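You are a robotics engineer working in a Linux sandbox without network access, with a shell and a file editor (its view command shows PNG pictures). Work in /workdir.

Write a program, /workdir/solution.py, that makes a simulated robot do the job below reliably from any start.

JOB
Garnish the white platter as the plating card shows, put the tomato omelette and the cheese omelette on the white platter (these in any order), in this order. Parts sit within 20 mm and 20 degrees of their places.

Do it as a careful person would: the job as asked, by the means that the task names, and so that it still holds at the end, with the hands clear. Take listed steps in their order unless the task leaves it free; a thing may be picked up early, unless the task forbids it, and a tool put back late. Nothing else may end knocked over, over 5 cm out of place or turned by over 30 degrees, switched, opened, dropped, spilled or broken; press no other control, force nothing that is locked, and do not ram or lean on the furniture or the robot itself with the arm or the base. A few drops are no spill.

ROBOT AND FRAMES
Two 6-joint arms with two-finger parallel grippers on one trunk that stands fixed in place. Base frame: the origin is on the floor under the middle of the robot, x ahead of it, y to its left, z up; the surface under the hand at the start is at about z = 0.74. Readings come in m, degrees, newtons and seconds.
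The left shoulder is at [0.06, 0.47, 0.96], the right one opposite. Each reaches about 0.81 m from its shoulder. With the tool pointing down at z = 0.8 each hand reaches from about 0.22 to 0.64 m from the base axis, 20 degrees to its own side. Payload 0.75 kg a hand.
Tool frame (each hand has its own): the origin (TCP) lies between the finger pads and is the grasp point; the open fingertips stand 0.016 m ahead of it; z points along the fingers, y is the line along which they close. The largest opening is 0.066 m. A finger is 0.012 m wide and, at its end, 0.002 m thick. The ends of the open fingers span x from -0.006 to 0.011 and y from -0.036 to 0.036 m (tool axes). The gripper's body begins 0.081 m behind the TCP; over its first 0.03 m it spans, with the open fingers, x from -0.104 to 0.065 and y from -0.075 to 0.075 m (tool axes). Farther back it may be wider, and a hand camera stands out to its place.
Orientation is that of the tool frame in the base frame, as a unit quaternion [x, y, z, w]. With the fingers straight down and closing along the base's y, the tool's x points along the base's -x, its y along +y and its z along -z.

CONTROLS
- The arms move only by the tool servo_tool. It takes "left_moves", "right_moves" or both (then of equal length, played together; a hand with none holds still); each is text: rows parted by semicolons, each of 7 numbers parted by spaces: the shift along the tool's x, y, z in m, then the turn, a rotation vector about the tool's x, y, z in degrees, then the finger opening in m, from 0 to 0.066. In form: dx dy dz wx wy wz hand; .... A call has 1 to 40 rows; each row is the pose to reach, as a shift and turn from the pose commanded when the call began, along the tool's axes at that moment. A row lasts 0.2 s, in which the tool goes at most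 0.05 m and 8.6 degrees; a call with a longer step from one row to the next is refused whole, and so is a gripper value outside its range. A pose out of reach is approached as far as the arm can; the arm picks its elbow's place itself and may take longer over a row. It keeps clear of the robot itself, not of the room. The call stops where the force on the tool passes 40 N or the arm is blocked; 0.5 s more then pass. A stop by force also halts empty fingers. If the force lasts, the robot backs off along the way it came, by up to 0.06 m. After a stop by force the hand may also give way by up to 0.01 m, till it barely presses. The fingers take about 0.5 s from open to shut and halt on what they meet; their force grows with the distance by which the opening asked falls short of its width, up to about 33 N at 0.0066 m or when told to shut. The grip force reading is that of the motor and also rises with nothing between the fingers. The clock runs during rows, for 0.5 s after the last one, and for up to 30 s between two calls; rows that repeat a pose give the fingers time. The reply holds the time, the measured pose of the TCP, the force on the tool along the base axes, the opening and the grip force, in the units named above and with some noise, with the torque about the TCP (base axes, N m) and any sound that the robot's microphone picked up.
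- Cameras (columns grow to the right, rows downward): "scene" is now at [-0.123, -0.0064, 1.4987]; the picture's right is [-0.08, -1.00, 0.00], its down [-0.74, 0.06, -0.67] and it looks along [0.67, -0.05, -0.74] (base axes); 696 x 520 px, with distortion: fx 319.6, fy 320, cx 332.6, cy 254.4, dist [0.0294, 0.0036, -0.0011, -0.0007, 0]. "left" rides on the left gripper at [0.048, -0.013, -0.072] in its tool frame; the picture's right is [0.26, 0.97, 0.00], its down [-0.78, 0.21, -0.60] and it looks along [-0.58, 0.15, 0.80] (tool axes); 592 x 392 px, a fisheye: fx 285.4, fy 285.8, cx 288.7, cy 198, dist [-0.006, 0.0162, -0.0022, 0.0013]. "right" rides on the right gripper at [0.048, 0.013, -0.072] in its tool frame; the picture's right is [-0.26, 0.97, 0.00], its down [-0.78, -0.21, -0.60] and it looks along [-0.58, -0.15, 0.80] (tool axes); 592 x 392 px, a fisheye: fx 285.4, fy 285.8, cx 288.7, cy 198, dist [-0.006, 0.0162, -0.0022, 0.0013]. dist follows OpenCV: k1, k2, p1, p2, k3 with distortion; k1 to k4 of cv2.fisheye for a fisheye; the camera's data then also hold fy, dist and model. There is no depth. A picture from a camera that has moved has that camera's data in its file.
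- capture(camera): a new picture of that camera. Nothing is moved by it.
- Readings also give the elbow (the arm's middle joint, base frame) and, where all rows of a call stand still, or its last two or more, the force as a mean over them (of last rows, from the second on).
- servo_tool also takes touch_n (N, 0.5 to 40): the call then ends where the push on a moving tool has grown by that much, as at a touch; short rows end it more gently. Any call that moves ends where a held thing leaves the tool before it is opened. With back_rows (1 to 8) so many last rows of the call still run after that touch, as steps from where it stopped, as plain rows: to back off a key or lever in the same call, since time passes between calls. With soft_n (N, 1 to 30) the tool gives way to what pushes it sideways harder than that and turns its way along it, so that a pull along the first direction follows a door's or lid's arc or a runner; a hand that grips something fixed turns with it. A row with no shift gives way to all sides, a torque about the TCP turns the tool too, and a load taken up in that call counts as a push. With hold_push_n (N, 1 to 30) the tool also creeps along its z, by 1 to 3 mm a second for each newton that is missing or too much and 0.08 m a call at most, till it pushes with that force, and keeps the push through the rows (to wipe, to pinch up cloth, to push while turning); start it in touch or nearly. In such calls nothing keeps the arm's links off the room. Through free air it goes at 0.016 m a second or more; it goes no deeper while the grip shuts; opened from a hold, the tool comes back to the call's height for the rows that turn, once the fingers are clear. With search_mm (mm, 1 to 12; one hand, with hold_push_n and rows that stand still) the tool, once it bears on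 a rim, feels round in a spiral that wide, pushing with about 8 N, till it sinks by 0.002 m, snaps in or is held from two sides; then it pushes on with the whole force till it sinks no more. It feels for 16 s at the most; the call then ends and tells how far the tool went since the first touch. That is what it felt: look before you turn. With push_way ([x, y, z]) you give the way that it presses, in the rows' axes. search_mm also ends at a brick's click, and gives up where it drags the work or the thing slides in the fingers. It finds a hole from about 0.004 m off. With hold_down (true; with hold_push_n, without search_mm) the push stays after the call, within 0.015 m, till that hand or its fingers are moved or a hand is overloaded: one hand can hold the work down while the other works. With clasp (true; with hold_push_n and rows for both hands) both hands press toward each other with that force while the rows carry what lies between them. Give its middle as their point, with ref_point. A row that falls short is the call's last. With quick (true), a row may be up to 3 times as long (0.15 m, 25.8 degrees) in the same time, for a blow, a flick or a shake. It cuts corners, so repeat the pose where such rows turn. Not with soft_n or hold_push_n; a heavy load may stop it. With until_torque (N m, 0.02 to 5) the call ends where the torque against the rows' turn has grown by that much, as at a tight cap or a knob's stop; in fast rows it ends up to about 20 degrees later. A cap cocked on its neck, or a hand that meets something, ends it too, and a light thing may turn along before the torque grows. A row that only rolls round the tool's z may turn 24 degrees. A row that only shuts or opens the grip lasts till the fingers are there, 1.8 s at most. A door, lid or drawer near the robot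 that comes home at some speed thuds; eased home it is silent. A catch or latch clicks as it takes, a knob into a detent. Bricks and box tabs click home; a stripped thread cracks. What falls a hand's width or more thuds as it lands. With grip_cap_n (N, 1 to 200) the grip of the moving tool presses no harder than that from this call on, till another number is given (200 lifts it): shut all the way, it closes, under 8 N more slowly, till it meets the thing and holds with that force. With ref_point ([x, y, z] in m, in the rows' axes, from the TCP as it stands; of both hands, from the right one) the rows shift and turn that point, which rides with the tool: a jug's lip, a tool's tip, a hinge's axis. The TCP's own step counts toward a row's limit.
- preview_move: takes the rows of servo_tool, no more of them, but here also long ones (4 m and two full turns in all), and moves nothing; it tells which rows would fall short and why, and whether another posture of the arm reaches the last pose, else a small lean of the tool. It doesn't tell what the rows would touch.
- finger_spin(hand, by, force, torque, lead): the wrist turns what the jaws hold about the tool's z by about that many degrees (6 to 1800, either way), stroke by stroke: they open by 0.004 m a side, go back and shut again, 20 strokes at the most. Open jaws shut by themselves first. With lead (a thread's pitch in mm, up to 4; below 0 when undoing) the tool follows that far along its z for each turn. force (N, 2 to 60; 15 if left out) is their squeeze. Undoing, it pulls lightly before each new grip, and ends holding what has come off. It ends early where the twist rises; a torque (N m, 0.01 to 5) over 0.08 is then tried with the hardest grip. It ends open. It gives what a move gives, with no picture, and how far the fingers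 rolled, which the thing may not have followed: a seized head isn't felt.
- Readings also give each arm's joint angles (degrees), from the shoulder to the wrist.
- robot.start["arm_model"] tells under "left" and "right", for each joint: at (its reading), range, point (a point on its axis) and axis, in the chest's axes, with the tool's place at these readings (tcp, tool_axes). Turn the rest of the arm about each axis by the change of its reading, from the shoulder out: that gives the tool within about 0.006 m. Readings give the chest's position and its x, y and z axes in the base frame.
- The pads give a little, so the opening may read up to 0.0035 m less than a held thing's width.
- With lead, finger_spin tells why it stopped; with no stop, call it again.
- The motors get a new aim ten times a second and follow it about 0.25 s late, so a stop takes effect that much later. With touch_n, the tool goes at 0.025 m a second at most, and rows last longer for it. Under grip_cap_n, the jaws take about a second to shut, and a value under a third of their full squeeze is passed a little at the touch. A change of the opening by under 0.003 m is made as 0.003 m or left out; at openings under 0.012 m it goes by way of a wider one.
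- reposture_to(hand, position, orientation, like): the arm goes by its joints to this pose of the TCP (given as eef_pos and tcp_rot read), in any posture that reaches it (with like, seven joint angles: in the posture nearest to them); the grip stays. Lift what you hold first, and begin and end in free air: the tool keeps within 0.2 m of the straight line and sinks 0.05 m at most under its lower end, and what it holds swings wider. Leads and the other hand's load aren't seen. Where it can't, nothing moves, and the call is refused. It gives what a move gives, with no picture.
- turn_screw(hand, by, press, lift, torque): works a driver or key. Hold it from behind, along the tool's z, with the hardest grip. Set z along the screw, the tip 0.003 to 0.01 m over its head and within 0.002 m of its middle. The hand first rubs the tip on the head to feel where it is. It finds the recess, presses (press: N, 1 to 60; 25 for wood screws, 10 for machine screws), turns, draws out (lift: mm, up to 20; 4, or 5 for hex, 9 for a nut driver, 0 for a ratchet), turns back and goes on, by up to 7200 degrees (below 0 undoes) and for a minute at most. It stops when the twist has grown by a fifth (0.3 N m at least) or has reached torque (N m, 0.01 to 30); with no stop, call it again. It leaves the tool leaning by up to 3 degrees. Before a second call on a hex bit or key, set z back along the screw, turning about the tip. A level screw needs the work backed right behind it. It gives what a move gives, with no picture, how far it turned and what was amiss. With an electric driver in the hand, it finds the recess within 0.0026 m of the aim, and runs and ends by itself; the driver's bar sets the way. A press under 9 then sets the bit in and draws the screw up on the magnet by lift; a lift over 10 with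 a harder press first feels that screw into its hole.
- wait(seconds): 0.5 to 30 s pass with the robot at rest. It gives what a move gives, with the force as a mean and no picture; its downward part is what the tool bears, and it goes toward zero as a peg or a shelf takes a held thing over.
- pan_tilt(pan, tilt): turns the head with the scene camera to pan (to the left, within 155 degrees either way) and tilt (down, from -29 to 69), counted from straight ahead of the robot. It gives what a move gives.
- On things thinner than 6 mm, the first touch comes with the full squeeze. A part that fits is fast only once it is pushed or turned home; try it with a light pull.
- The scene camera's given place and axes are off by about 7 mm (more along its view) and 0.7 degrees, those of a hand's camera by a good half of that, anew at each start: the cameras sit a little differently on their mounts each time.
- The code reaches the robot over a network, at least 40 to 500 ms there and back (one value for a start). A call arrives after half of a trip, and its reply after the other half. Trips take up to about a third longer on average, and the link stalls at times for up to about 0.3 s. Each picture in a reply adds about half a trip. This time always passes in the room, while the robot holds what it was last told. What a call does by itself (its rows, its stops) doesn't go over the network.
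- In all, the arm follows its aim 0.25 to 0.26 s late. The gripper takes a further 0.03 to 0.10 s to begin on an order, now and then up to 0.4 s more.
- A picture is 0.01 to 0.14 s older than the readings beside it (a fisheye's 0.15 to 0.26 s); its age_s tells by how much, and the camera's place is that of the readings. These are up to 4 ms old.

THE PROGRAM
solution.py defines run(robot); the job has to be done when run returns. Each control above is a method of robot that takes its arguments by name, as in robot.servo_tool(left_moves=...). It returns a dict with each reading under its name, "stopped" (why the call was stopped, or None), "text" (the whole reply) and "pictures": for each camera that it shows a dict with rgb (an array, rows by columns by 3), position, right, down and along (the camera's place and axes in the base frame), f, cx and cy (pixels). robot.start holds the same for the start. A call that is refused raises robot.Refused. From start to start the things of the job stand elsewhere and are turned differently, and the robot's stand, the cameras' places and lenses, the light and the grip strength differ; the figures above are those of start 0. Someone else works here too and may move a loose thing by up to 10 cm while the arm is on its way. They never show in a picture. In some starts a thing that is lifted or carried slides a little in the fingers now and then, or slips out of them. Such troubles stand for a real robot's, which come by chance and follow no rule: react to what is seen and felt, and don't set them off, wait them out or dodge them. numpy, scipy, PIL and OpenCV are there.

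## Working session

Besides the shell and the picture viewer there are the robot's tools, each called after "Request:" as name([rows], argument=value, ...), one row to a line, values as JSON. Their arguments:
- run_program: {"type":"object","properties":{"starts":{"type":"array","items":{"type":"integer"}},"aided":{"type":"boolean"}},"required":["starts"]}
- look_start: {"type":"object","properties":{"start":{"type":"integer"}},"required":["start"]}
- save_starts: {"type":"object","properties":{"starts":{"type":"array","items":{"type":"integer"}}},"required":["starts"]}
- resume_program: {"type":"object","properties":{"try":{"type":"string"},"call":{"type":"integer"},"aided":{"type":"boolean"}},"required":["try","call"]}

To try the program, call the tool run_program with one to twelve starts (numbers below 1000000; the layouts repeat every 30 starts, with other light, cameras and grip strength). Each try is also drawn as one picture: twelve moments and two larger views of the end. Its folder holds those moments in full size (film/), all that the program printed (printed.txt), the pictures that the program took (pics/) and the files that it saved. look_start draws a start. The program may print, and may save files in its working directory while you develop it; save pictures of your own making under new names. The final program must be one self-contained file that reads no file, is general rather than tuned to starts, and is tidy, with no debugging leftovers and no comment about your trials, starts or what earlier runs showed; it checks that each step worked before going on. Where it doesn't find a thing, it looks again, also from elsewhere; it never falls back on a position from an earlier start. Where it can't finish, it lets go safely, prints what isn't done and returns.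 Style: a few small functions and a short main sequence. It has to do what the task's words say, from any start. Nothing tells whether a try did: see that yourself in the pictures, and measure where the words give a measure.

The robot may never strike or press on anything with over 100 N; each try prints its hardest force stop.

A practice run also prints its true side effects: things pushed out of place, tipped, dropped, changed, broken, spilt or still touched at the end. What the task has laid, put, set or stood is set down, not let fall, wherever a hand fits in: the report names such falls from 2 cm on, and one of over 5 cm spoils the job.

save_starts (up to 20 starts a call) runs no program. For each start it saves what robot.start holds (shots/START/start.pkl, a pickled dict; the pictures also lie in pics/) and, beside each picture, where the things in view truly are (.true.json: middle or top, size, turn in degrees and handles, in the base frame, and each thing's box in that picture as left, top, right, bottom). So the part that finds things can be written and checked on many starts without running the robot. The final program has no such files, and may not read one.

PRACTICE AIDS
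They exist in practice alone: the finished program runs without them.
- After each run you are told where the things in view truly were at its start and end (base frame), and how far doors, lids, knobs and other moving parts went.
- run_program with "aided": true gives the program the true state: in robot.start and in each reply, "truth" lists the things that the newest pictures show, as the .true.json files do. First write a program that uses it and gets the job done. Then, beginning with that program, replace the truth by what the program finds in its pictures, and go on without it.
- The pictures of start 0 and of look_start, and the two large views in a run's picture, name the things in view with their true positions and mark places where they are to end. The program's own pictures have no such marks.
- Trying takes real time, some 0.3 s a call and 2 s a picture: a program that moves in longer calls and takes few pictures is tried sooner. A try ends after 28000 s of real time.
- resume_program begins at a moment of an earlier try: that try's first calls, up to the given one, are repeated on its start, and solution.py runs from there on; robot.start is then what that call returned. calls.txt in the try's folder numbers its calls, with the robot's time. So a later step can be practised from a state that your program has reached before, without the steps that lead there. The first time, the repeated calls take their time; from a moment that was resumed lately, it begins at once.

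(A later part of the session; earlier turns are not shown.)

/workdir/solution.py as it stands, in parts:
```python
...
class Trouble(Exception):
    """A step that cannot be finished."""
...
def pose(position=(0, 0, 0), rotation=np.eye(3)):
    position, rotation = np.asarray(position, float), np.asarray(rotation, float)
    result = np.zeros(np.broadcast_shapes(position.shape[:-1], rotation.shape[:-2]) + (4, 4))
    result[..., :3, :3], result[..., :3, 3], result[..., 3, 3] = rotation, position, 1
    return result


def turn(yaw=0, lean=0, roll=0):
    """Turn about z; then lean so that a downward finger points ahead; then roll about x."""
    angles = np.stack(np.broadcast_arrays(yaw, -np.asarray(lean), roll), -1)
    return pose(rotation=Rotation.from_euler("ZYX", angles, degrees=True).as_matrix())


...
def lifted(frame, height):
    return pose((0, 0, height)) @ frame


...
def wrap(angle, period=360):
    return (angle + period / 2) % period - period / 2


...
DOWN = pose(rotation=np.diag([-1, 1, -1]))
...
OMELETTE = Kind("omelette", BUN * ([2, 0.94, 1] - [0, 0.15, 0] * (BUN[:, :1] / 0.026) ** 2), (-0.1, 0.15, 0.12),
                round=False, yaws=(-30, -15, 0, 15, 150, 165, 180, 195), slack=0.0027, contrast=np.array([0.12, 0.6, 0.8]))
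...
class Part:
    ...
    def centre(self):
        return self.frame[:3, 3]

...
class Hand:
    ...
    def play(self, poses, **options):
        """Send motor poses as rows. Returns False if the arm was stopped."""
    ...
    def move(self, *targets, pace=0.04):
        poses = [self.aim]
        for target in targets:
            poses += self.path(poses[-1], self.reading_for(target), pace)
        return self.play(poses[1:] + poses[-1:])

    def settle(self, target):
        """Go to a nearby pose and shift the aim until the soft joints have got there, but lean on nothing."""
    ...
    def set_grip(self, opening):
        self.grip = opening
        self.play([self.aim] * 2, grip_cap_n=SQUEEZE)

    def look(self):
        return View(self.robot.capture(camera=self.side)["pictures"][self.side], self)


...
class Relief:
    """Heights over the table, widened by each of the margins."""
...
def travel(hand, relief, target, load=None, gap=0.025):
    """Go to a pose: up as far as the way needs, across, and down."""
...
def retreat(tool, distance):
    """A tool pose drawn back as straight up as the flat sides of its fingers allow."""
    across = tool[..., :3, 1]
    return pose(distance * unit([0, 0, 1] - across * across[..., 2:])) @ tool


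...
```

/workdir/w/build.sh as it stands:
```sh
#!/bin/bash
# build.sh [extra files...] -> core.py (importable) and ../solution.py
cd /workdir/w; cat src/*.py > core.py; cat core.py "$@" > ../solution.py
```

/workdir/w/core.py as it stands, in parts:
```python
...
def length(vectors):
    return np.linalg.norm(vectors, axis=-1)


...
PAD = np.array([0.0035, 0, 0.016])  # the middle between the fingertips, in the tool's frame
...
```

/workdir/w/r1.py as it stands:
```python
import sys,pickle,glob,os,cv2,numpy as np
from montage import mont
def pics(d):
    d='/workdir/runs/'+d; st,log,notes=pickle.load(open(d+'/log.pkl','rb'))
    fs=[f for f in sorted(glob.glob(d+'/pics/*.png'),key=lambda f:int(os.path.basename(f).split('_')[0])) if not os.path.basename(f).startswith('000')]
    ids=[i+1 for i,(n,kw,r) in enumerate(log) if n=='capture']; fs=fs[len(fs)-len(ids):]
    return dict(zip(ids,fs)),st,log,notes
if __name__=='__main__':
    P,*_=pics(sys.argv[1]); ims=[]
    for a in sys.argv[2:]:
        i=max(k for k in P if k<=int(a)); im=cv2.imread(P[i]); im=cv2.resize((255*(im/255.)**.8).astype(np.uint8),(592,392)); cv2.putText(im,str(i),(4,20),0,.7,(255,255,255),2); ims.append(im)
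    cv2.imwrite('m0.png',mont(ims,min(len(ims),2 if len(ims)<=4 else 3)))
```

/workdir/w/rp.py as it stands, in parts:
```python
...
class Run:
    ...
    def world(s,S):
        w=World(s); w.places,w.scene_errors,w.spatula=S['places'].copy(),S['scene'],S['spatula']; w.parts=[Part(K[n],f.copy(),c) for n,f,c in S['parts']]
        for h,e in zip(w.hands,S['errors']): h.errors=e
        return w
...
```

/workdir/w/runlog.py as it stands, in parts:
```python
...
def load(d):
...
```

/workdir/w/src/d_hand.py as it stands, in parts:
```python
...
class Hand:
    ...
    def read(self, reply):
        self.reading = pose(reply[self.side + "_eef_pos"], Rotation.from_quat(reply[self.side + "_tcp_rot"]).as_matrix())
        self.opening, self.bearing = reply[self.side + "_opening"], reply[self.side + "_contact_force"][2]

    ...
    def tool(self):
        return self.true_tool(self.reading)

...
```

View /workdir/runs/014_start64/film.png

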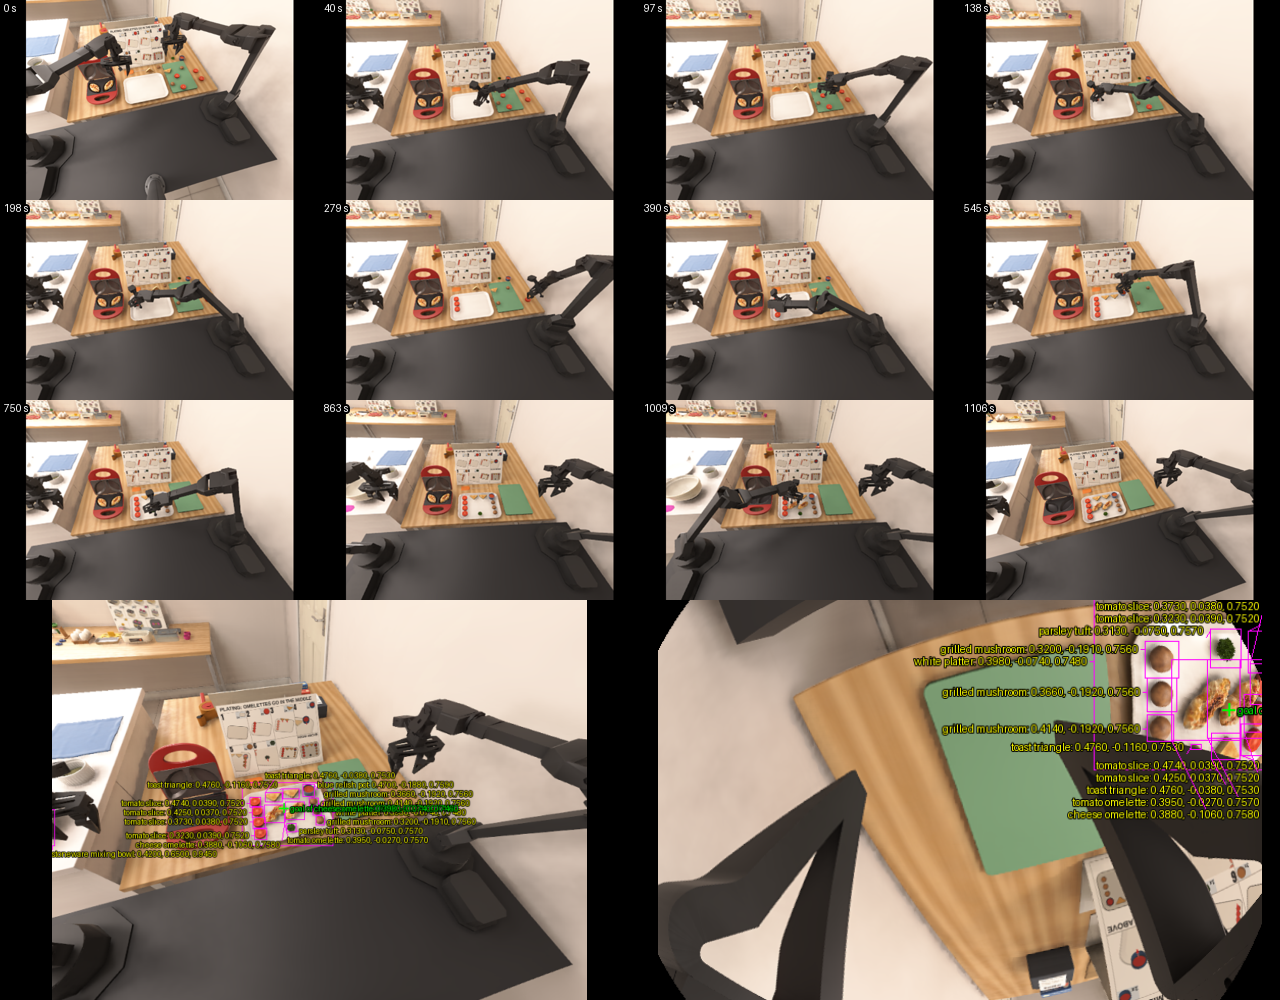

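```bash
cd /workdir/w; cat > g1.py <<'E'
import pickle,sys,glob,numpy as np
for d in sys.argv[1:]:
    st,log,notes=pickle.load(open('/workdir/runs/'+d+'/log.pkl','rb')); out=[]
    picks=[n for n in notes if n[0]=='pick_up']; puts={n[1]:n for n in notes if n[0]=='put_down'}
    for n in picks:
        name=n[3]['parts'][n[5]][0][:3]; end=puts[n[2]][2] if n[2] in puts else n[2]; seq=[]
        for i in range(n[1],end):
            nm,kw,r=log[i]
            if nm!='servo_tool': continue
            side='left' if 'left_moves' in kw else 'right'
            if float(kw[side+'_moves'].split()[-1])==0: seq.append((r[side+'_opening']*1000,r[side+'_gripper_force'],'!' if r['stopped'] else ''))
        if seq: out.append('%s %s'%(name,' '.join('%.1f%s'%(s[0],s[2]) for s in seq[:3]+seq[-1:]))+' f%.1f'%seq[0][1])
    print(d,' | '.join(o for o in out if sys.argv[0] and (o[:3] in __import__('os').environ.get('K','ome tom toa mus par rel'))))
E
K=ome python g1.py 013_start62 013_start63 013_start65 014_start6{0,1,4,6,8,9}; python g1.py 014_start6{6,8,9}
```

```text
013_start62 ome 31.4 27.7 22.1 22.4 f1.8 | ome 27.7 24.4 20.8 14.2 f2.5
013_start63 ome 31.7 28.3 24.7 25.0 f1.6 | ome 30.2 26.9 16.6 13.2 f2.2
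013_start65 ome 28.6 23.5 11.1 11.3 f2.3 | ome 29.2 20.0 13.5 13.8 f2.3
014_start60 ome 31.0 27.6 24.1 17.5 f1.8 | ome 28.3 25.8 12.9 13.1 f1.9
014_start61 ome 28.8 28.8 23.2 23.5 f1.8 | ome 28.3 28.3 21.5 21.7 f2.3
014_start64 ome 31.2 27.9 21.3 21.8 f2.0 | ome 28.6 23.1 19.8 16.7 f1.9
014_start66 ome 28.7 24.9 18.1 12.9 f1.1 | ome 28.8 25.4 0.0! 0.0! f1.9
014_start68 ome 27.3 27.0 23.8 24.1 f2.7 | ome 29.3 26.1 26.0 23.1 f2.1
014_start69 ome 31.5 26.1 20.7 17.7 f1.7 | ome 30.6 27.3 11.7 0.0 f1.8
014_start66 tom 39.4 39.4 39.4 39.4 f1.3 | tom 36.4 37.1 37.1 37.0 f0.2 | tom 38.3 38.0 38.0 38.0 f0.0 | tom 39.2 39.2 12.8! 0.0 f2.0 | tom 38.8 38.0 38.0 38.0 f8.5 | toa 37.8 37.8 37.8 37.8 f3.7 | toa 38.0 38.0 38.0 38.0 f2.9 | rel 48.7 48.7 48.7 48.7 f4.7 | mus 32.0 32.0 32.0 32.0 f3.8 | mus 31.9 31.9 31.9 31.9 f3.1 | mus 31.2 31.0 31.0 31.0 f3.8 | par 33.3 33.3 32.8 32.8 f3.5 | ome 28.7 24.9 18.1 12.9 f1.1 | ome 28.8 25.4 0.0! 0.0! f1.9
014_start68 tom 39.4 39.3 39.3 39.3 f1.7 | tom 38.5 38.2 38.2 38.2 f6.5 | tom 39.8 16.8! 0.0 0.0 f1.4 | tom 38.9 38.2 38.2 38.2 f1.0 | tom 38.4 38.9 38.9 38.9 f0.6 | toa 37.9 37.9 37.9 37.9 f2.8 | toa 37.6 37.6 37.6 37.6 f4.0 | rel 49.0 49.0 49.0 48.9 f3.2 | mus 32.3 32.3 32.3 32.3 f2.5 | mus 31.9 31.9 31.9 31.8 f3.3 | mus 31.9 31.9 31.9 31.9 f2.8 | par 33.4 33.4 33.4 33.4 f2.9 | ome 27.3 27.0 23.8 24.1 f2.7 | ome 29.3 26.1 26.0 23.1 f2.1
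014_start69 tom 37.5 36.6 36.6 36.6 f5.9 | tom 38.7 38.7 39.0 39.0 f0.7 | tom 36.9 37.5 37.5 37.5 f6.9 | tom 36.3 36.0 36.0 36.0 f8.0 | toa 39.0 38.7 38.7 38.7 f4.0 | toa 40.8 37.8 37.8 37.8 f1.9 | rel 48.3 48.3 48.3 48.3 f4.4 | mus 32.7 32.7 32.7 32.7 f1.9 | mus 31.8 30.6 30.6 30.6 f2.3 | mus 32.1 32.1 32.1 32.1 f3.0 | par 33.3 33.3 33.3 33.3 f3.3 | ome 31.5 26.1 20.7 17.7 f1.7 | ome 30.6 27.3 11.7 0.0 f1.8
```

```bash
cd /workdir/w; cat truth.py; python - <<'E'
import pickle
st,log,notes=pickle.load(open('/workdir/runs/014_start64/log.pkl','rb'))
for x in st['truth']:
    if 'toast' in x['name']: print(x)
last=[r for n,k,r in log if n=='capture' and k['camera']=='scene'][-1]
for x in last['truth']:
    if 'toast' in x['name']: print(x)
E
```

```text
import json, pickle, numpy as np
SH={'white platter':'PL','tomato slice':'t','grilled mushroom':'m','toast triangle':'T','blue relish pot':'P','parsley tuft':'g','tomato omelette':'Ot','cheese omelette':'Oc','green garnish board':'B','omelette iron lid':'L'}
def truth(s):
    names={}
    for c in ['scene','left','right']:
        for x in json.load(open(f'/workdir/shots/{s}/pics/000_{c}.true.json'))['things']:
            if 'centre' in x: names[(x['name'],tuple(x['centre']))]=x
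    return [dict(x,k=SH[x['name']]) for _,x in sorted(names.items())]
def start(s): return pickle.load(open(f'/workdir/shots/{s}/start.pkl','rb'))
{'name': 'toast triangle', 'centre': [0.513, -0.3, 0.759], 'size': [0.07, 0.039, 0.014], 'yaw': 98.0, 'tilt': 0, 'foot_top_z': [0.752, 0.766]}
{'name': 'toast triangle', 'centre': [0.566, -0.148, 0.759], 'size': [0.07, 0.039, 0.014], 'yaw': -96.0, 'tilt': 90, 'foot_top_z': [0.74, 0.779]}
{'name': 'toast triangle', 'centre': [0.476, -0.116, 0.753], 'size': [0.07, 0.039, 0.014], 'yaw': 89.0, 'tilt': 0, 'foot_top_z': [0.746, 0.76]}
{'name': 'toast triangle', 'centre': [0.476, -0.038, 0.753], 'size': [0.07, 0.039, 0.014], 'yaw': -91.0, 'tilt': 180, 'foot_top_z': [0.746, 0.76]}
```

```bash
cd /workdir/w; cat > g2.py <<'E'
from rp import *
import pickle
for d in sys.argv[1:]:
    R=Run(d); notes=R.notes; log=R.log
    picks=[n for n in notes if n[0]=='pick_up']; puts={n[1]:n for n in notes if n[0]=='put_down'}
    for n in picks:
        name=n[3]['parts'][n[5]][0][:3]; end=puts[n[2]][2] if n[2] in puts else n[2]; seq=[]
        if name!='ome': continue
        w=R.world(n[3]); H={h.side:h for h in w.hands}; t0=None
        for i in range(n[1],end):
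            nm,kw,r=log[i]
            if nm!='servo_tool': continue
            side='left' if 'left_moves' in kw else 'right'; h=H[side]; h.read(r)
            if float(kw[side+'_moves'].split()[-1])==0:
                oms=[x for x in r['truth'] if x['name'].endswith('omelette')]
                if not oms: continue
                x=min(oms,key=lambda x:length(x['centre']-h.tool[:3,3])); rel=(np.linalg.inv(h.tool)@[*x['centre'],1])[:3]-PAD; t0=t0 or r['time_s']
                seq.append('%.0fs o%.0f (%.0f %.0f %.0f) t%d'%(r['time_s']-t0,h.opening*1000,*(rel*1000),x['tilt']))
        print(d[-2:],n[1],' | '.join(seq[:3]+seq[-1:]))
E
python g2.py 013_start62 013_start63 013_start65 014_start6{0,1,4,6,8,9}
```

```text
Traceback (most recent call last):
  File "/workdir/w/g2.py", line 18, in <module>
    seq.append('%.0fs o%.0f (%.0f %.0f %.0f) t%d'%(r['time_s']-t0,h.opening*1000,*(rel*1000),x['tilt']))
                                                                                             ~^^^^^^^^
KeyError: 'tilt'
```

```bash
cd /workdir/w; cat resume.py resume_tail.py; sed -n '470,492p' ../runs/014_start66/calls.txt | cut -c1-120
```

```text
# resume.py run call [body] -> writes resume_tail.py that restores the program's state at that call
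import sys,pickle,base64,numpy as np
from core import *
d,call=sys.argv[1],int(sys.argv[2]); st,log,notes=pickle.load(open('/workdir/runs/'+d+'/log.pkl','rb'))
class F: start=st
w=World(F); aims={h.side:h.aim for h in w.hands}; grips={'left':OPEN,'right':OPEN}; last=st
for n,kw,r in log[:call]:
    if 'left_eef_pos' in r: last=r
    for h in w.hands:
        if h.side+'_moves' in kw:
            row=list(map(float,kw[h.side+'_moves'].split(';')[-1].split())); h.read(r); aims[h.side]=aims[h.side]@nudge(np.array(row[:6])); grips[h.side]=row[6]
            if r['stopped'] or length(aims[h.side][:3,3]-h.reading[:3,3])>.035: aims[h.side]=h.reading
S=[x[4] for x in notes if x[2]<=call and x[4]][-1]
st={k:v for k,v in st.items() if k!='truth'}; st['pictures']={k:{a:b for a,b in v.items() if a!='rgb'} for k,v in st['pictures'].items()}
last={k:v for k,v in last.items() if k not in('truth','text','pictures')}
open('resume_tail.py','w').write('''
import base64 as _b
_st,_S,_aims,_grips,_last=_pickle.loads(_b.b64decode(%r))
_survey=survey
def survey(w):
    if w.surveys: return _survey(w)
    K={k.name:k for k in (TOMATO,TOAST,POT,MUSHROOM,PARSLEY,OMELETTE)}
    w.surveys=1; w.places,w.scene_errors,w.spatula=_S['places'],_S['scene'],_S['spatula']; w.parts=[Part(K[n],f,s) for n,f,s in _S['parts']]
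    for h,e in zip(w.hands,_S['errors']): h.errors=e; h.aim=_aims[h.side]; h.grip=_grips[h.side]; h.read(_last)
_ri=_Rec.__init__
def _i(s,robot): _ri(s,robot); s.start=_st
_Rec.__init__=_i
'''%base64.b64encode(pickle.dumps((st,S,aims,grips,last))))

import base64 as _b
_st,_S,_aims,_grips,_last=_pickle.loads(_b.b64decode(b'gASVgCUAAAAAAAAofZQojAdzdG9wcGVklE6MBHRleHSUWOICAAB0aW1lX3M6IDAuMApsZWZ0X2VlZl9wb3M6IFswLjM1MSwgMC4wMTQ2LCAwLjk3Ml0KbGVmdF90Y3Bfcm90OiBbMC4wMDQsIDEuMCwgMC4wMDcsIC0wLjAwNV0KbGVmdF9jb250YWN0X2ZvcmNlOiBbMS43LCAtMC43LCAtMC4xXQpsZWZ0X21vbWVudDogWzAuMDEsIDAuMDMsIC0wLjAxXQpsZWZ0X29wZW5pbmc6IDAuMDY2CmxlZnRfZ3JpcHBlcl9mb3JjZTogMC4wCmxlZnRfam9pbnQgYW5nbGVzOiBbNTcuNCwgNDIuMSwgMC4wLCA0Mi4zLCAwLjEsIDk2LjUsIDU2LjldCmxlZnRfZWxib3c6IFswLjE5MiwgMC4yNjMsIDEuMTQzXQpyaWdodF9lZWZfcG9zOiBbMC4zODQxLCAtMC4zMTcxLCAxLjA1ODVdCnJpZ2h0X3RjcF9yb3Q6IFstMC4wMDEsIDEuMCwgLTAuMDAzLCAtMC4wMDddCnJpZ2h0X2NvbnRhY3RfZm9yY2U6IFswLjksIC0wLjUsIC0wLjFdCnJpZ2h0X21vbWVudDogWzAuMDQsIC0wLjAxLCAtMC4wM10KcmlnaHRfb3BlbmluZzogMC4wNjYKcmlnaHRfZ3JpcHBlcl9mb3JjZTogMC4wCnJpZ2h0X2pvaW50IGFuZ2xlczogWzI1LjIsIDAuNCwgMC4wLCA4OS45LCAwLjEsIDkwLjcsIDI1LjFdCnJpZ2h0X2VsYm93OiBbMC4xMTU5LCAtMC40NDQsIDEuMjU5OV0KY2hlc3QgcG9zaXRpb246IFswLjAwMDEsIC0wLjAwMDEsIDAuOTYwMV0KY2hlc3QgYXhlczogW1sxLjAsIDAuMCwgMC4wXSwgWzAuMCwgMS4wLCAwLjBdLCBbMC4wLCAwLjAsIDEuMF1dCmhlYWQgcGFuLCB0aWx0OiBbLTcuMSwgNDYuNV2UjAZ0aW1lX3OURwAAAAAAAAAAjAxsZWZ0X2VlZl9wb3OUXZQoRz/Wdsi0OVgQRz+N5prULDyfRz/vGp++dsi0ZYwMbGVmdF90Y3Bfcm90lF2UKEc/cGJN0vGp/Ec/8AAAAAAAAEc/fKwIMSbpeUe/dHrhR64Ue2WMEmxlZnRfY29udGFjdF9mb3JjZZRdlChHP/szMzMzMzNHv+ZmZmZmZmZHv7mZmZmZmZpljAtsZWZ0X21vbWVudJRdlChHP4R64UeuFHtHP564UeuFHrhHv4R64UeuFHtljAxsZWZ0X29wZW5pbmeURz+w5WBBiTdMjBJsZWZ0X2dyaXBwZXJfZm9yY2WURwAAAAAAAAAAjBFsZWZ0X2pvaW50IGFuZ2xlc5RdlChHQEyzMzMzMzNHQEUMzMzMzM1HAAAAAAAAAABHQEUmZmZmZmZHP7mZmZmZmZpHQFggAAAAAABHQExzMzMzMzNljApsZWZ0X2VsYm93lF2UKEc/yJN0vGp++kc/0NT987ZFokc/8km6XjU/fWWMDXJpZ2h0X2VlZl9wb3OUXZQoRz/YlRgqmTC+R7/US13MY/FBRz/w752yLQ5WZYwNcmlnaHRfdGNwX3JvdJRdlChHv1BiTdLxqfxHP/AAAAAAAABHv2iTdLxqfvpHv3ysCDEm6XlljBNyaWdodF9jb250YWN0X2ZvcmNllF2UKEc/7MzMzMzMzUe/4AAAAAAAAEe/uZmZmZmZmmWMDHJpZ2h0X21vbWVudJRdlChHP6R64UeuFHtHv4R64UeuFHtHv564UeuFHrhljA1yaWdodF9vcGVuaW5nlEc/sOVgQYk3TIwTcmlnaHRfZ3JpcHBlcl9mb3JjZZRHAAAAAAAAAACMEnJpZ2h0X2pvaW50IGFuZ2xlc5RdlChHQDkzMzMzMzNHP9mZmZmZmZpHAAAAAAAAAABHQFZ5mZmZmZpHP7mZmZmZmZpHQFaszMzMzM1HQDkZmZmZmZpljAtyaWdodF9lbGJvd5RdlChHP72rn1WbPQhHv9xqfv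nbItFHP/QojOcDr7hljA5jaGVzdCBwb3NpdGlvbpRdlChHPxo24uscQy1Hvxo24uscQy1HP+65I6Kcd5pljApjaGVzdCBheGVzlF2UKF2UKEc/8AAAAAAAAEcAAAAAAAAAAEcAAAAAAAAAAGVdlChHAAAAAAAAAABHP/AAAAAAAABHAAAAAAAAAABlXZQoRwAAAAAAAAAARwAAAAAAAAAARz/wAAAAAAAAZWWMDmhlYWQgcGFuLCB0aWx0lF2UKEfAHGZmZmZmZkdAR0AAAAAAAGWMCHBpY3R1cmVzlH2UKIwFc2NlbmWUfZQojAhwb3NpdGlvbpSMFm51bXB5Ll9jb3JlLm11bHRpYXJyYXmUjAxfcmVjb25zdHJ1Y3SUk5SMBW51bXB5lIwHbmRhcnJheZSTlEsAhZRDAWKUh5RSlChLAUsDhZRoMowFZHR5cGWUk5SMAmY4lImIh5RSlChLA4wBPJROTk5K/////0r/////SwB0lGKJQxgIrBxaZDu/vyegibDh6YW/+Q/pt68D+D+UdJRijAVyaWdodJRoMWg0SwCFlGg2h5RSlChLAUsDhZRoPolDGJtVn6ut2L+/HOviNhrA778AAAAAAAAAAJR0lGKMBGRvd26UaDFoNEsAhZRoNoeUUpQoSwFLA4WUaD6JQxgofoy5awnnvz0s1JrmHbc/L26jAbwF5r+UdJRijAVhbG9uZ5RoMWg0SwCFlGg2h5RSlChLAUsDhZRoPolDGH2utmJ/2eU/J6CJsOHptb+ASL99HTjnv5R0lGKMAWaUR0B0HmZmZmZmjAJjeJRHQHTJmZmZmZqMAmN5lEdAb8zMzMzMzYwCZnmUR0B0JMzMzMzNjARkaXN0lGgxaDRLAIWUaDaHlFKUKEsBSwWFlGg+iUMoJXUCmggbnj+Sy39Iv31tPy9uowG8BVK/x7q4jQbwRr8AAAAAAAAAAJR0lGKMBW1vZGVslIwGcmFkaWFslIwFYWdlX3OURz+njU/fO2RadYwFcmlnaHSUfZQojAhwb3NpdGlvbpRoMWg0SwCFlGg2h5RSlChLAUsDhZRoPolDGInS3uALk9U/ZF3cRgN407+MSuoENBHyP5R0lGKMBXJpZ2h0lGgxaDRLAIWUaDaHlFKUKEsBSwOFlGg+iUMYfT81XrpJ0D9txf6ye/LuPwkbnl4py4C/lHSUYowEZG93bpRoMWg0SwCFlGg2h5RSlChLAUsDhZRoPolDGB+F61G4Huk/qDXNO07Ryb/J5T+k377iP5R0lGKMBWFsb25nlGgxaDRLAIWUaDaHlFKUKEsBSwOFlGg+iUMYUPwYc9cS4j+BlUOLbOfDv3S1FfvL7um/lHSUYmhYR0Bx1mZmZmZmjAJjeJRHQHILMzMzMzOMAmN5lEdAaMAAAAAAAIwCZnmUR0Bx3MzMzMzNjARkaXN0lGgxaDRLAIWUaDaHlFKUKEsBSwSFlGg+iUMg+n5qvHSTeL+C4seYu5aQPy9uowG8BWK/lPYGX5hMVT+UdJRijAVtb2RlbJSMB2Zpc2hleWWUjAVhZ2Vfc5RHP83S8an75211jARsZWZ0lH2UKIwIcG9zaXRpb26UaDFoNEsAhZRoNoeUUpQoSwFLA4WUaD6JQxiHFtnO91PTP8e6uI0G8EY/mnecoiO58D+UdJRijAVyaWdodJRoMWg0SwCFlGg2h5RSlChLAUsDhZRoPolDGN5xio7k8s+/B/AWSFD87j8VjErqBDSRP5R0lGKMBGRvd26UaDFoNEsAhZRoNoeUUpQoSwFLA4WUaD6JQxijAbwFEhTpP2FUUiegicg/EOm3rwPn4j+UdJRijAVhbG9uZ5RoMWg0SwCFlGg2h5RSlChLAUsDhZRoPolDGKTfvg6cM+I/rWnecYqOxD/G3LWEfNDpv5R0lGJoWEdAcdZmZmZmZowCY3iUR0ByCzMzMzMzjAJjeZRHQGjAAAAAAACMAmZ5lEdAcdzMzMzMzYwEZGlzdJRoMWg0SwCFlGg2h5RSlChLAUsEhZRoPolDIPp+arx0k3i/guLHmLuWkD8vbqMBvAViv5T2Bl+YTFU/lHSUYowFbW9kZWyUjAdmaXNoZXlllIwFYWdlX3OURz/PGp++dsi0dXWMCWFybV9tb2RlbJR9lChokX2UKIwCYXSUXZQoR0BMr1wo9cKPR0BFD1wo9cKPRwAAAAAAAAAAR0BFKj1wo9cKRz/DMzMzMzMzR0BYIzMzMzMzR0BMdwo9cKPXZYwFcmFuZ2WUXZQoXZQoR8Bl4AAAAAAAR0Bl4AAAAAAAZV2UKEfAWgAAAAAAAEdAUYAAAAAAAGVdlChHAAAAAAAAAABHAAAAAAAAAABlXZQoR0AAAAAAAAAAR0BmQAAAAAAAZV2UKEfAZeAAAAAAAE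dAZeAAAAAAAGVdlChHwFpAAAAAAABHQF+AAAAAAABlXZQoR8Bl4AAAAAAAR0Bl4AAAAAAAZWWMBXBvaW50lF2UKF2UKEc/rrhR64UeuEc/3hR64UeuFEe/qKCQLeANG2VdlChHP664UeuFHrhHP94UeuFHrhRHAAAAAAAAAABlXZQoRz+uuFHrhR64Rz/eFHrhR64URwAAAAAAAAAAZV2UKEc/yJ1JUYKpk0c/0NnoPkJa7kc/x19v0h/y5WVdlChHP9MuSOinHedHP7h/y5I6KcdHP8nX2/SH/LllXZQoRz/WnHeaa1CxRz+IXwb2lEZ0Rz/LFbVz6rNoZV2UKEc/1ojOcDr7f0c/iz0HyEtdzEc/u13MY/FBIGVljARheGlzlF2UKF2UKEcAAAAAAAAAAEcAAAAAAAAAAEe/8AAAAAAAAGVdlChHP+rzTWoWHk9HP+FBIFvAGjdHAAAAAAAAAABlXZQoRwAAAAAAAAAARwAAAAAAAAAARwAAAAAAAAAAZV2UKEc/6vNNahYeT0c/4UEgW8AaN0cAAAAAAAAAAGVdlChHv+EspXp4bCJHP+rSiM5wOvtHv7jBVMmF8G9lXZQoRz/q9B8hLXcyRz/hP3ztkWhzR79keuFHrhR7ZV2UKEc/h41P3ztkWke/iz0HyEtdzEc/7/5ckdFOPGVljAZzbGlkZXOUXZQoiYmJiYmJiWWMA3RjcJRdlChHP9Z4bCJoCdVHP42yLQ5WBBlHP4hfBvaURnRljAl0b29sX2F4ZXOUXZQoXZQoR7/v/y5I6KceRz98rAgxJul5Rz+GHk92X9iuZV2UKEc/fX2/SH/Lkkc/7/8uSOinHkc/iwiaAnUlRmVdlChHv4Xp4bCJoCdHP4s9B8hLXcxHv+//Lkjopx5lZXVoZn2UKGi/XZQoR0A5PXCj1wo9Rz/Y9cKPXCj2RwAAAAAAAAAAR0BWePXCj1wpRz+x64UeuFHsR0BWq4UeuFHsR0A5HrhR64UfZWjBXZQoXZQoR8Bl4AAAAAAAR0Bl4AAAAAAAZV2UKEfAWgAAAAAAAEdAUYAAAAAAAGVdlChHAAAAAAAAAABHAAAAAAAAAABlXZQoR0AAAAAAAAAAR0BmQAAAAAAAZV2UKEfAZeAAAAAAAEdAZeAAAAAAAGVdlChHwFpAAAAAAABHQF+AAAAAAABlXZQoR8Bl4AAAAAAAR0Bl4AAAAAAAZWVoyl2UKF2UKEc/rrhR64UeuEe/3hR64UeuFEe/qJN0vGp++mVdlChHP664UeuFHrhHv94UeuFHrhRHAAAAAAAAAABlXZQoRz+uuFHrhR64R7/eFHrhR64URwAAAAAAAAAAZV2UKEc/vZ6D5CWu5ke/3Gc4HX2/SEc/0yylenhsImVdlChHP9L7fpD/lyRHv9bxqfvnbItHP9McQyylenhlXZQoRz/Yxj8UEgW8R7/UNhE0BOpLRz/TFbVz6rNoZV2UKEc/2Kpkwvg3tUe/1EGJN0vGqEc/yMFUyYXwb2VlaNNdlChdlChHAAAAAAAAAABHAAAAAAAAAABHP/AAAAAAAABlXZQoR7/bSiM5wOvuRz/s8nuy/sVtRwAAAAAAAAAAZV2UKEcAAAAAAAAAAEcAAAAAAAAAAEcAAAAAAAAAAGVdlChHv9tKIznA6+5HP+zye7L+xW1HAAAAAAAAAABlXZQoRz/s8an752yLRz/bSH/LkjoqR79zQE6kqMFVZV2UKEe/20h/y5I6Kkc/7PJ7sv7FbUc/VUyYXwb2lGVdlChHv4/y5I6Kcd5Hv3gqmTC+De1Hv+//Lkjopx5lZWjcXZQoiYmJiYmJiWVo3l2UKEc/2JN0vGp++ke/1Em6XjU/fUc/uTdLxqfvnmVo4F2UKF2UKEe/7/8uSOinHke/U6kqMFUyYUc/jk92X9itrGVdlChHv1VMmF8G9pRHP/AAAAAAAABHv3gqmTC+De1lXZQoR7+OT3Zf2K2sR794Kpkwvg3tR7/v/y5I6KceZWV1dXV9lCiMBnBsYWNlc5RoMWg0SwCFlGg2h5RSlChLAUsESwOGlGg+iUNgdT06i5ls2T9Kd+hR3FixvxsbVvtmb+k/ez+tXLcw3T9bNjZ2laHXv7Sf44tNHPK/UmVCj2XL5D/E4EM5NzC2vy0R2VYYKfG/r8ikeEAG3T85Gg6HGpnPPx/CFK/4EuA/lHSUYowFc2NlbmWUaDFoNEsAhZRoNoeUUpQoSwFLBoWUaD6JQzBS9MMu0WFZv6Ym6FaaTFq/XlDUfVpibD/6IKFdcb7ivzeMTJMySdQ//9SXXGjD47+UdJRijAZlcnJvcnOUXZQoaDFoNEsAhZRoNoeUUpQoSwFLDoWUaD6JQ3AfgMUbXSZhv6qFW//F7mI/EKPj1umviD83cjdD1W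DXP7sxNPctTdA/b1emOB8z178EzTidRwbyP3/Wotu8w8A/4OE15vOidD/DwW5e2mr/v0cvo4ohLeA/wzx21yk8+j8wxaQGQBjPPyI+w+5hpPC/lHSUYmgxaDRLAIWUaDaHlFKUKEsBSw6FlGg+iUNw6wjsVjREYL+Z4G7Kaldqv2eNMb0XAWm/H3xYHlWRkj9rsR4YlAWiPxALV8goZcM/h/u6nkUQ8j8+Ylfq1uTTv4Z6m+jHfts/hg1V993VAMBgHfIqAUj6v54s1yBN4vY/0xYDC9Gm5D9YcW27Y9gFwJR0lGJljAdzcGF0dWxhlGgxaDRLAIWUaDaHlFKUKEsBSwRLBIaUaD6JQ4BnBb94AvvvPyfc98lY3qE/AAAAAAAAAACPwvUoXI/iPyfc98lY3qG/ZwW/eAL77z8AAAAAAAAAAODO91Pjpas/AAAAAAAAAAAAAAAAAAAAAAAAAAAAAPA/rkfhehSu5z8AAAAAAAAAAAAAAAAAAAAAAAAAAAAAAAAAAAAAAADwP5R0lGKMBXBhcnRzlF2UKIwKcmVsaXNoIHBvdJRoMWg0SwCFlGg2h5RSlChLAUsESwSGlGg+iUOAGUgbtOTL7z+8z8vr+NO8v1mOc7DhQ6q+hzXvFt0I3j9E68vr+NO8P3BSG7Tky+8//HdPDpX7dT7DD4PUlBnHvwkw9/jlyak+vp7rbpXAhr4a9f/////vP1eRYy9JTOg/AAAAAAAAAAAAAAAAAAAAAAAAAAAAAAAAAAAAAAAA8D+UdJRiaC+MBnNjYWxhcpSTlGg7jAJmOJSJiIeUUpQoSwNoP05OTkr/////Sv////9LAHSUYkMIL9ZFZvyE6D+UhpRSlIeUjAxwYXJzbGV5IHR1ZnSUaDFoNEsAhZRoNoeUUpQoSwFLBEsEhpRoPolDgPhlfgEP/u8/rhDKd8NKlr+a03kSty4lPux25rFKK9Q/uhDKd8NKlj/2ZX4BD/7vP9qwy1dTp1O+8EHQUIlNsr+GS1gDMcEhvuomOLXjtFM+/v//////7z/U62bVIinoPwAAAAAAAAAAAAAAAAAAAAAAAAAAAAAAAAAAAAAAAPA/lHSUYmozAQAAajYBAABDCMS8US3TWew/lIaUUpSHlIwMdG9tYXRvIHNsaWNllGgxaDRLAIWUaDaHlFKUKEsBSwRLBIaUaD6JQ4DbIz9C6/vvP928JlrCKKA/Y2cAJe/+sz4W2CUCeTveP5mJKFrCKKC/8jM/Quv77z8HdjNIo5+mPjgwrj/Lg6g/tzB2PP2gs76v/8af3t+nvgPf/////+8/faD7cDQI6D8AAAAAAAAAAAAAAAAAAAAAAAAAAAAAAAAAAAAAAADwP5R0lGJqMwEAAGo2AQAAQwi5oELM+XDrP5SGlFKUh5RqRwEAAGgxaDRLAIWUaDaHlFKUKEsBSwRLBIaUaD6JQ4DHtKqkwfzvPzIJZKYk0Jw/OIKnGIOxfz5QEUmKdqvUP/QOZKYk0Jy//LSqpMH87z8vmGhAdXhmPtO9Zpm4kac/SIe+dF5df76BE0i5xT5ovrn//////+8/yshlSFAM6D8AAAAAAAAAAAAAAAAAAAAAAAAAAAAAAAAAAAAAAADwP5R0lGJqMwEAAGo2AQAAQwh48wyhV8nqP5SGlFKUh5RqRwEAAGgxaDRLAIWUaDaHlFKUKEsBSwRLBIaUaD6JQ4C7hI8GYP7vPxaoSur5ZJQ/7KBY0O3mlb6ItyKirsrXPyJnSur5ZJS/FYaPBmD+7z8PjIdyAgmIPua4uUk5M6c/OtNXABcjlj63rursciiHvpD9/////+8/3cJ3XL4Y6D8AAAAAAAAAAAAAAAAAAAAAAAAAAAAAAAAAAAAAAADwP5R0lGJqMwEAAGo2AQAAQwgW7C0ZKR7rP5SGlFKUh5RqRwEAAGgxaDRLAIWUaDaHlFKUKEsBSwRLBIaUaD6JQ4BogqdhMvvvP1xZVYfHh6G/7XhF1qpkgL4trilEG//aP/5mVYfHh6E/7IGnYTL77z+zdwMGmRuLPkVaE83ggac/m9Pq/TPpfj4LqpH+N6eLvgX//////+8/ow0q9E8T6D8AAAAAAAAAAAAAAAAAAAAAAAAAAAAAAAAAAAAAAADwP5R0lGJqMwEAAGo2AQAAQwgJf8MtwZjnP5SGlFKUh5SMCG9tZWxldHRllGgxaDRLAIWUaDaHlFKUKEsBSwRLBIaUaD6JQ4C38lLQvtrpv5q+Mlse2+K/w9JYMZStkb6/Nx2jMxbdP5e/Mlse2+I/ePNS0L7a6b/RxzRvLphkvhAvlSMYAMk/Ay06mj+Iib5kzFcSS/6IvsD+/////+8/cKzniUE86T8AAAAAAAAAAAAAAAAAAAAAAAAAAAAAAAAAAAAAAADwP5R0lG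JqMwEAAGo2AQAAQwiCHbmlFHnqP5SGlFKUh5RqcAEAAGgxaDRLAIWUaDaHlFKUKEsBSwRLBIaUaD6JQ4BaQxb5ts3pP4u0RGfv7OK/d/6K8E8AdD4+J1JsngrdPz20RGfv7OI/bkMW+bbN6T9cAWAUQfN9PrMbJ/AuD9M/CBcxv7TrgL6BSngTn6Rovq///////+8/8G/iBc0y6T8AAAAAAAAAAAAAAAAAAAAAAAAAAAAAAAAAAAAAAADwP5R0lGJqMwEAAGo2AQAAQwhiFj16ExfnP5SGlFKUh5SMDnRvYXN0IHRyaWFuZ2xllGgxaDRLAIWUaDaHlFKUKEsBSwRLBIaUaD6JQ4AXeXdZ2/OFv6pri4SH/+8/jxJ3DSUUrz5+eEZTLZDeP855i4SH/++/1FN5Wdvzhb8Pd/MPxuuNPjIJc8Xvx5m/9vWMTXZAjz5xyolMKf+uvgjw/////+8/gAAeKIkP6D8AAAAAAAAAAAAAAAAAAAAAAAAAAAAAAAAAAAAAAADwP5R0lGJqMwEAAGo2AQAAQwjXpMoa0bzrP5SGlFKUh5RqhQEAAGgxaDRLAIWUaDaHlFKUKEsBSwRLBIaUaD6JQ4BNTCHGKhS1P8lwLd8u5O8/Ltp8l39XqT55css4jpHeP7NhLd8u5O+/iDQixioUtT81v3KIcwyzvnKp57tB3Lu/uMnJzvoGtL7vIlvibB6mvknf/////+8/lq+S4eQO6D8AAAAAAAAAAAAAAAAAAAAAAAAAAAAAAAAAAAAAAADwP5R0lGJqMwEAAGo2AQAAQwhdYJmuwhPqP5SGlFKUh5SMCG11c2hyb29tlGgxaDRLAIWUaDaHlFKUKEsBSwRLBIaUaD6JQ4CCU5ahWP/vP0bP5viq34k/fYi5bSgmVr7N+BZltm/UP9TX5viq34m/11KWoVj/7z83MTh+I0qKvkAYEUFY1Me/E8kz+n59Uz4xl6lNjlKKPlH//////+8/9CdJNAMy6D8AAAAAAAAAAAAAAAAAAAAAAAAAAAAAAAAAAAAAAADwP5R0lGJqMwEAAGo2AQAAQwi60wrug0TqP5SGlFKUh5RqmgEAAGgxaDRLAIWUaDaHlFKUKEsBSwRLBIaUaD6JQ4Dch7cj8frvP0ttHUFD/aG/5KnxYLE3gz4ZTnQ2uLXXP318HUFD/aE/jIe3I/H67z+Fwv10I5SJvneRcDickce/nFmHg5VOgr6jZ6ld8zyKPgD//////+8/LVZidukt6D8AAAAAAAAAAAAAAAAAAAAAAAAAAAAAAAAAAAAAAADwP5R0lGJqMwEAAGo2AQAAQwiu5hhNm7vpP5SGlFKUh5RqmgEAAGgxaDRLAIWUaDaHlFKUKEsBSwRLBIaUaD6JQ4DylLstzP/vP7hJardty3y/Ao4Tj61QgT5zsokJ63TaP57Eabdty3w/VZS7Lcz/7z82GpmxtJ6OPsb4Eqrcuse/TAR8kKyHgb54oGXFWX+Ovsv+/////+8/y00Tkzor6D8AAAAAAAAAAAAAAAAAAAAAAAAAAAAAAAAAAAAAAADwP5R0lGJqMwEAAGo2AQAAQwiF+XZm3bfpP5SGlFKUh5RldX2UKIwEbGVmdJRoMWg0SwCFlGg2h5RSlChLAUsESwSGlGo2AQAAiUOAg43c3gn/77+jFhFWZRzoPg+aCORHYI8/CNA+ew+z0j97bRFpkMlAP8NBUiqf++8/VGB6STK8oD94JugqtBTcP6Sqs3jKW4+/2QvI7bi8oD8cRwUuqfrvvy2foL3//O8/AAAAAAAAAAAAAAAAAAAAAAAAAAAAAAAAAAAAAAAA8D+UdJRijAVyaWdodJRoMWg0SwCFlGg2h5RSlChLAUsESwSGlGo2AQAAiUOAT4TE784j77+YirrZeEvJv2hBFjixRb6/bJUr3Gvk1D83XyC3EpzJv0JVclECWu8/Kfs7uaXPgj8nI6JHu3bXv1mRrCi1Mb0/7lGyR5mwoD+U0+7BLMbvvwEUCx1fIe4/AAAAAAAAAAAAAAAAAAAAAAAAAAAAAAAAAAAAAAAA8D+UdJRidX2UKGq6AQAARz+w5WBBiTdMasEBAABHP7DlYEGJN0x1fZQojAdzdG9wcGVklE6MBnRpbWVfc5RHQIiszMzMzM2MDGxlZnRfZWVmX3Bvc5RdlChHP9KIznA6+39HP9wAAAAAAABHP+/wb2lEZzhljAxsZWZ0X3RjcF9yb3SUXZQoR79ok3S8an76Rz/wAAAAAAAARz94k3S8an76Rz94k3S8an76ZYwSbGVmdF9jb250YWN0X2ZvcmNllF2UKEc/8zMzMzMzM0e/6ZmZmZmZmke/4zMzMzMzM2WMC2xlZnRfbW9tZW50lF2UKEc/hHrhR64Ue0e/nrhR64UeuEcAAA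AAAAAAAGWMDGxlZnRfb3BlbmluZ5RHP7DlYEGJN0yMEmxlZnRfZ3JpcHBlcl9mb3JjZZRHAAAAAAAAAACMEWxlZnRfam9pbnQgYW5nbGVzlF2UKEdAIZmZmZmZmkfANzMzMzMzM0cAAAAAAAAAAEdAX0ZmZmZmZke/6ZmZmZmZmkdAU2zMzMzMzUdAIpmZmZmZmmWMCmxlZnRfZWxib3eUXZQoR79nwb2lEZzgRz/euFHrhR64Rz/0JN0vGp++ZYwNcmlnaHRfZWVmX3Bvc5RdlChHP9TMzMzMzM1Hv9eIZZSvTw5HP+34oJAt4A1ljA1yaWdodF90Y3Bfcm90lF2UKEe/uVgQYk3S8kc/78an752yLUc/hHrhR64Ue0e/sKPXCj1wpGWME3JpZ2h0X2NvbnRhY3RfZm9yY2WUXZQoRz/ZmZmZmZmaRz/pmZmZmZmaR8AEAAAAAAAAZYwMcmlnaHRfbW9tZW50lF2UKEc/rrhR64UeuEe/uZmZmZmZmkc/nrhR64UeuGWMDXJpZ2h0X29wZW5pbmeURz+w2ETQE6kqjBNyaWdodF9ncmlwcGVyX2ZvcmNllEc/uZmZmZmZmowScmlnaHRfam9pbnQgYW5nbGVzlF2UKEdAMxmZmZmZmkfAEMzMzMzMzUcAAAAAAAAAAEdAXezMzMzMzUdACAAAAAAAAEdAUeZmZmZmZkdAGmZmZmZmZmWMC3JpZ2h0X2VsYm93lF2UKEc/uFHrhR64Uke/3VGCqZML4Uc/9DlYEGJN02WML3JpZ2h0IGpvaW50cyBhbGxvdyBhIHR1cm4gYWJvdXQgdGhlIHRvb2wncyB6IG9mlF2UKEdAZAAAAAAAAEfAZoAAAAAAAGWMDmNoZXN0IHBvc2l0aW9ulF2UKEc/Gjbi6xxDLUe/Gjbi6xxDLUc/7rkjopx3mmWMCmNoZXN0IGF4ZXOUXZQoXZQoRz/wAAAAAAAARwAAAAAAAAAARwAAAAAAAAAAZV2UKEcAAAAAAAAAAEc/8AAAAAAAAEcAAAAAAAAAAGVdlChHAAAAAAAAAABHAAAAAAAAAABHP/AAAAAAAABlZYwOaGVhZCBwYW4sIHRpbHSUXZQoR8APMzMzMzMzR0BKAAAAAAAAZXV0lC4='))
_survey=survey
def survey(w):
    if w.surveys: return _survey(w)
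    K={k.name:k for k in (TOMATO,TOAST,POT,MUSHROOM,PARSLEY,OMELETTE)}
    w.surveys=1; w.places,w.scene_errors,w.spatula=_S['places'],_S['scene'],_S['spatula']; w.parts=[Part(K[n],f,s) for n,f,s in _S['parts']]
    for h,e in zip(w.hands,_S['errors']): h.errors=e; h.aim=_aims[h.side]; h.grip=_grips[h.side]; h.read(_last)
_ri=_Rec.__init__
def _i(s,robot): _ri(s,robot); s.start=_st
_Rec.__init__=_i
470 820.4 s servo_tool
471 820.5 s capture
472 823.7 s servo_tool
473 823.8 s capture
474 828.0 s servo_tool
475 831.6 s servo_tool
476 831.8 s capture
477 835.0 s servo_tool
478 835.0 s capture
479 840.5 s servo_tool
480 841.8 s servo_tool
481 841.8 s capture
482 843.5 s servo_tool
483 844.7 s servo_tool
484 845.9 s servo_tool
485 847.1 s servo_tool
486 848.3 s servo_tool
487 849.5 s servo_tool
488 851.5 s servo_tool
489 852.7 s servo_tool
490 853.9 s servo_tool
491 856.1 s servo_tool
492 858.5 s servo_tool
```

```bash
cd /workdir/w; sed -i "s/x\['tilt'\]/x.get('tilt',-1)/" g2.py; python g2.py 013_start62 013_start63 013_start65 014_start6{0,1,4,6,8,9}
```

```text
62 391 0s o31 (-3 -3 -5) t-1 | 2s o28 (-1 -3 1) t-1 | 7s o22 (2 -5 7) t-1 | 19s o22 (-1 -5 -3) t-1
62 425 0s o28 (1 -2 -4) t-1 | 3s o24 (2 -2 2) t-1 | 8s o21 (2 -3 9) t-1 | 19s o14 (-0 -2 2) t-1
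63 454 0s o32 (5 -1 -7) t-1 | 2s o28 (7 -1 -3) t-1 | 6s o25 (7 0 2) t-1 | 17s o25 (4 -0 -6) t-1
63 487 0s o30 (1 6 -6) t-1 | 2s o27 (2 7 -0) t-1 | 7s o17 (9 -2 11) t-1 | 19s o13 (4 -3 1) t-1
65 383 0s o29 (-9 1 -2) t-1 | 3s o24 (-7 2 6) t-1 | 8s o11 (4 3 14) t-1 | 15s o11 (-7 3 5) t-1
65 417 0s o29 (-5 -7 -4) t-1 | 2s o20 (2 -8 7) t-1 | 7s o14 (4 3 12) t-1 | 16s o14 (-4 3 3) t-1
60 403 0s o31 (-5 -1 -4) t-1 | 2s o28 (-3 -1 1) t-1 | 6s o24 (0 0 6) t-1 | 14s o18 (-1 0 5) t-1
60 436 0s o28 (-1 -1 -4) t-1 | 2s o26 (1 -2 4) t-1 | 7s o13 (7 -0 12) t-1 | 16s o13 (-1 0 2) t-1
61 401 0s o29 (-2 -6 -6) t-1 | 2s o29 (-1 -6 -2) t-1 | 6s o23 (3 -6 2) t-1 | 15s o24 (1 -7 -4) t-1
61 437 0s o28 (-6 1 -4) t-1 | 2s o28 (-6 1 0) t-1 | 8s o22 (2 -6 9) t-1 | 14s o22 (1 -6 -6) t-1
64 421 0s o31 (-8 -4 -3) t-1 | 2s o28 (-6 -5 2) t-1 | 7s o21 (0 -7 6) t-1 | 20s o22 (-4 -7 -5) t-1
64 458 0s o29 (2 10 -3) t-1 | 3s o23 (1 10 4) t-1 | 7s o20 (-2 -6 9) t-1 | 21s o17 (-3 -5 -1) t-1
66 442 0s o29 (-8 -5 -2) t-1 | 2s o25 (-7 -5 4) t-1 | 6s o18 (-1 -5 10) t-1 | 14s o13 (-2 -4 4) t-1
66 478 0s o29 (0 11 -5) t-1 | 2s o25 (2 10 3) t-1 | 8s o0 (11 -5 28) t-1 | 8s o0 (11 -5 28) t-1
68 499 0s o27 (-1 1 -4) t-1 | 2s o27 (2 1 -1) t-1 | 6s o24 (5 1 3) t-1 | 16s o24 (0 -0 -5) t-1
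68 535 0s o29 (-3 1 -4) t-1 | 2s o26 (-2 2 1) t-1 | 7s o26 (4 0 3) t-1 | 14s o23 (1 0 -4) t-1
69 439 0s o32 (3 -5 -5) t-1 | 2s o26 (5 -5 -1) t-1 | 6s o21 (4 -6 6) t-1 | 18s o18 (2 -5 -1) t-1
69 474 0s o31 (3 2 -5) t-1 | 2s o27 (5 2 2) t-1 | 7s o12 (8 -6 12) t-1 | 18s o0 (-3 -5 2) t-1
```

```bash
cd /workdir/w; python resume.py 014_start66 478; cat > x1_tail.py <<'E'

def _om(r,h):
    oms=[x for x in r['truth'] if x['name'].endswith('omelette')]
    x=min(oms,key=lambda x:length(x['centre']-h.tool[:3,3])); return x
def _rep(h,tag=''):
    r=[l[2] for l in REC.log if l[0]!='capture'][-1]; x=_om(r,h); rel=(np.linalg.inv(h.tool)@[*x['centre'],1])[:3]-PAD
    return '%s o%.0f f%.1f z%.0f'%(tag,h.opening*1000,r[h.side+'_gripper_force'],rel[2]*1000)
def serve(world,step):
    global SQUEEZE
    h=world.hands[0]; h.look(); part=[p for p in world.parts if p.kind is OMELETTE and p.centre[1]>0.25][0]
    for force,tucks,lean in VARIANTS:
        SQUEEZE=force; h.play([h.aim]*2); x=_om(REC.log[-1][2],h)
        yaw=wrap(x['yaw']+142,180)-142
        pick=pose(np.add(x['centre'],(0,0,0.003)))@turn(yaw,lean)@DOWN@pose(-PAD); hover=retreat(pick,0.03)
        h.grip=0.058; travel(h,Relief(world),hover); h.settle(hover); h.settle(retreat(pick,.007)); h.settle(pick); out=[_rep(h,'down')]
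        for o,d in tucks:
            h.set_grip(o); h.settle(lifted(pick,-d)); out.append(_rep(h,'tuck')+' Fz%.1f'%h.bearing)
        h.set_grip(0); out.append(_rep(h,'grip')); h.look()
        h.move(retreat(pick,0.018),pace=0.012); out.append(_rep(h,'lift')); h.look()
        for k in range(3): h.play([h.aim]*12); out.append(_rep(h))
        h.look(); h.move(lifted(pick,0.002),pace=0.01); h.set_grip(0.058); h.move(hover,pace=0.012); h.look()
        print(force,tucks,lean,x['size'],'|'.join(out))
    raise Trouble('end')
VARIANTS=[(3,[(0.044,0.008)],8),(3,[(0.044,0.008),(0.034,0.014)],8),(5,[(0.044,0.008)],8),(5,[(0.044,0.008),(0.034,0.014)],8)]
E
./build.sh dev_tail.py resume_tail.py x1_tail.py; python -c "import ast;ast.parse(open('../solution.py').read())"
```

```text
(no output)
```

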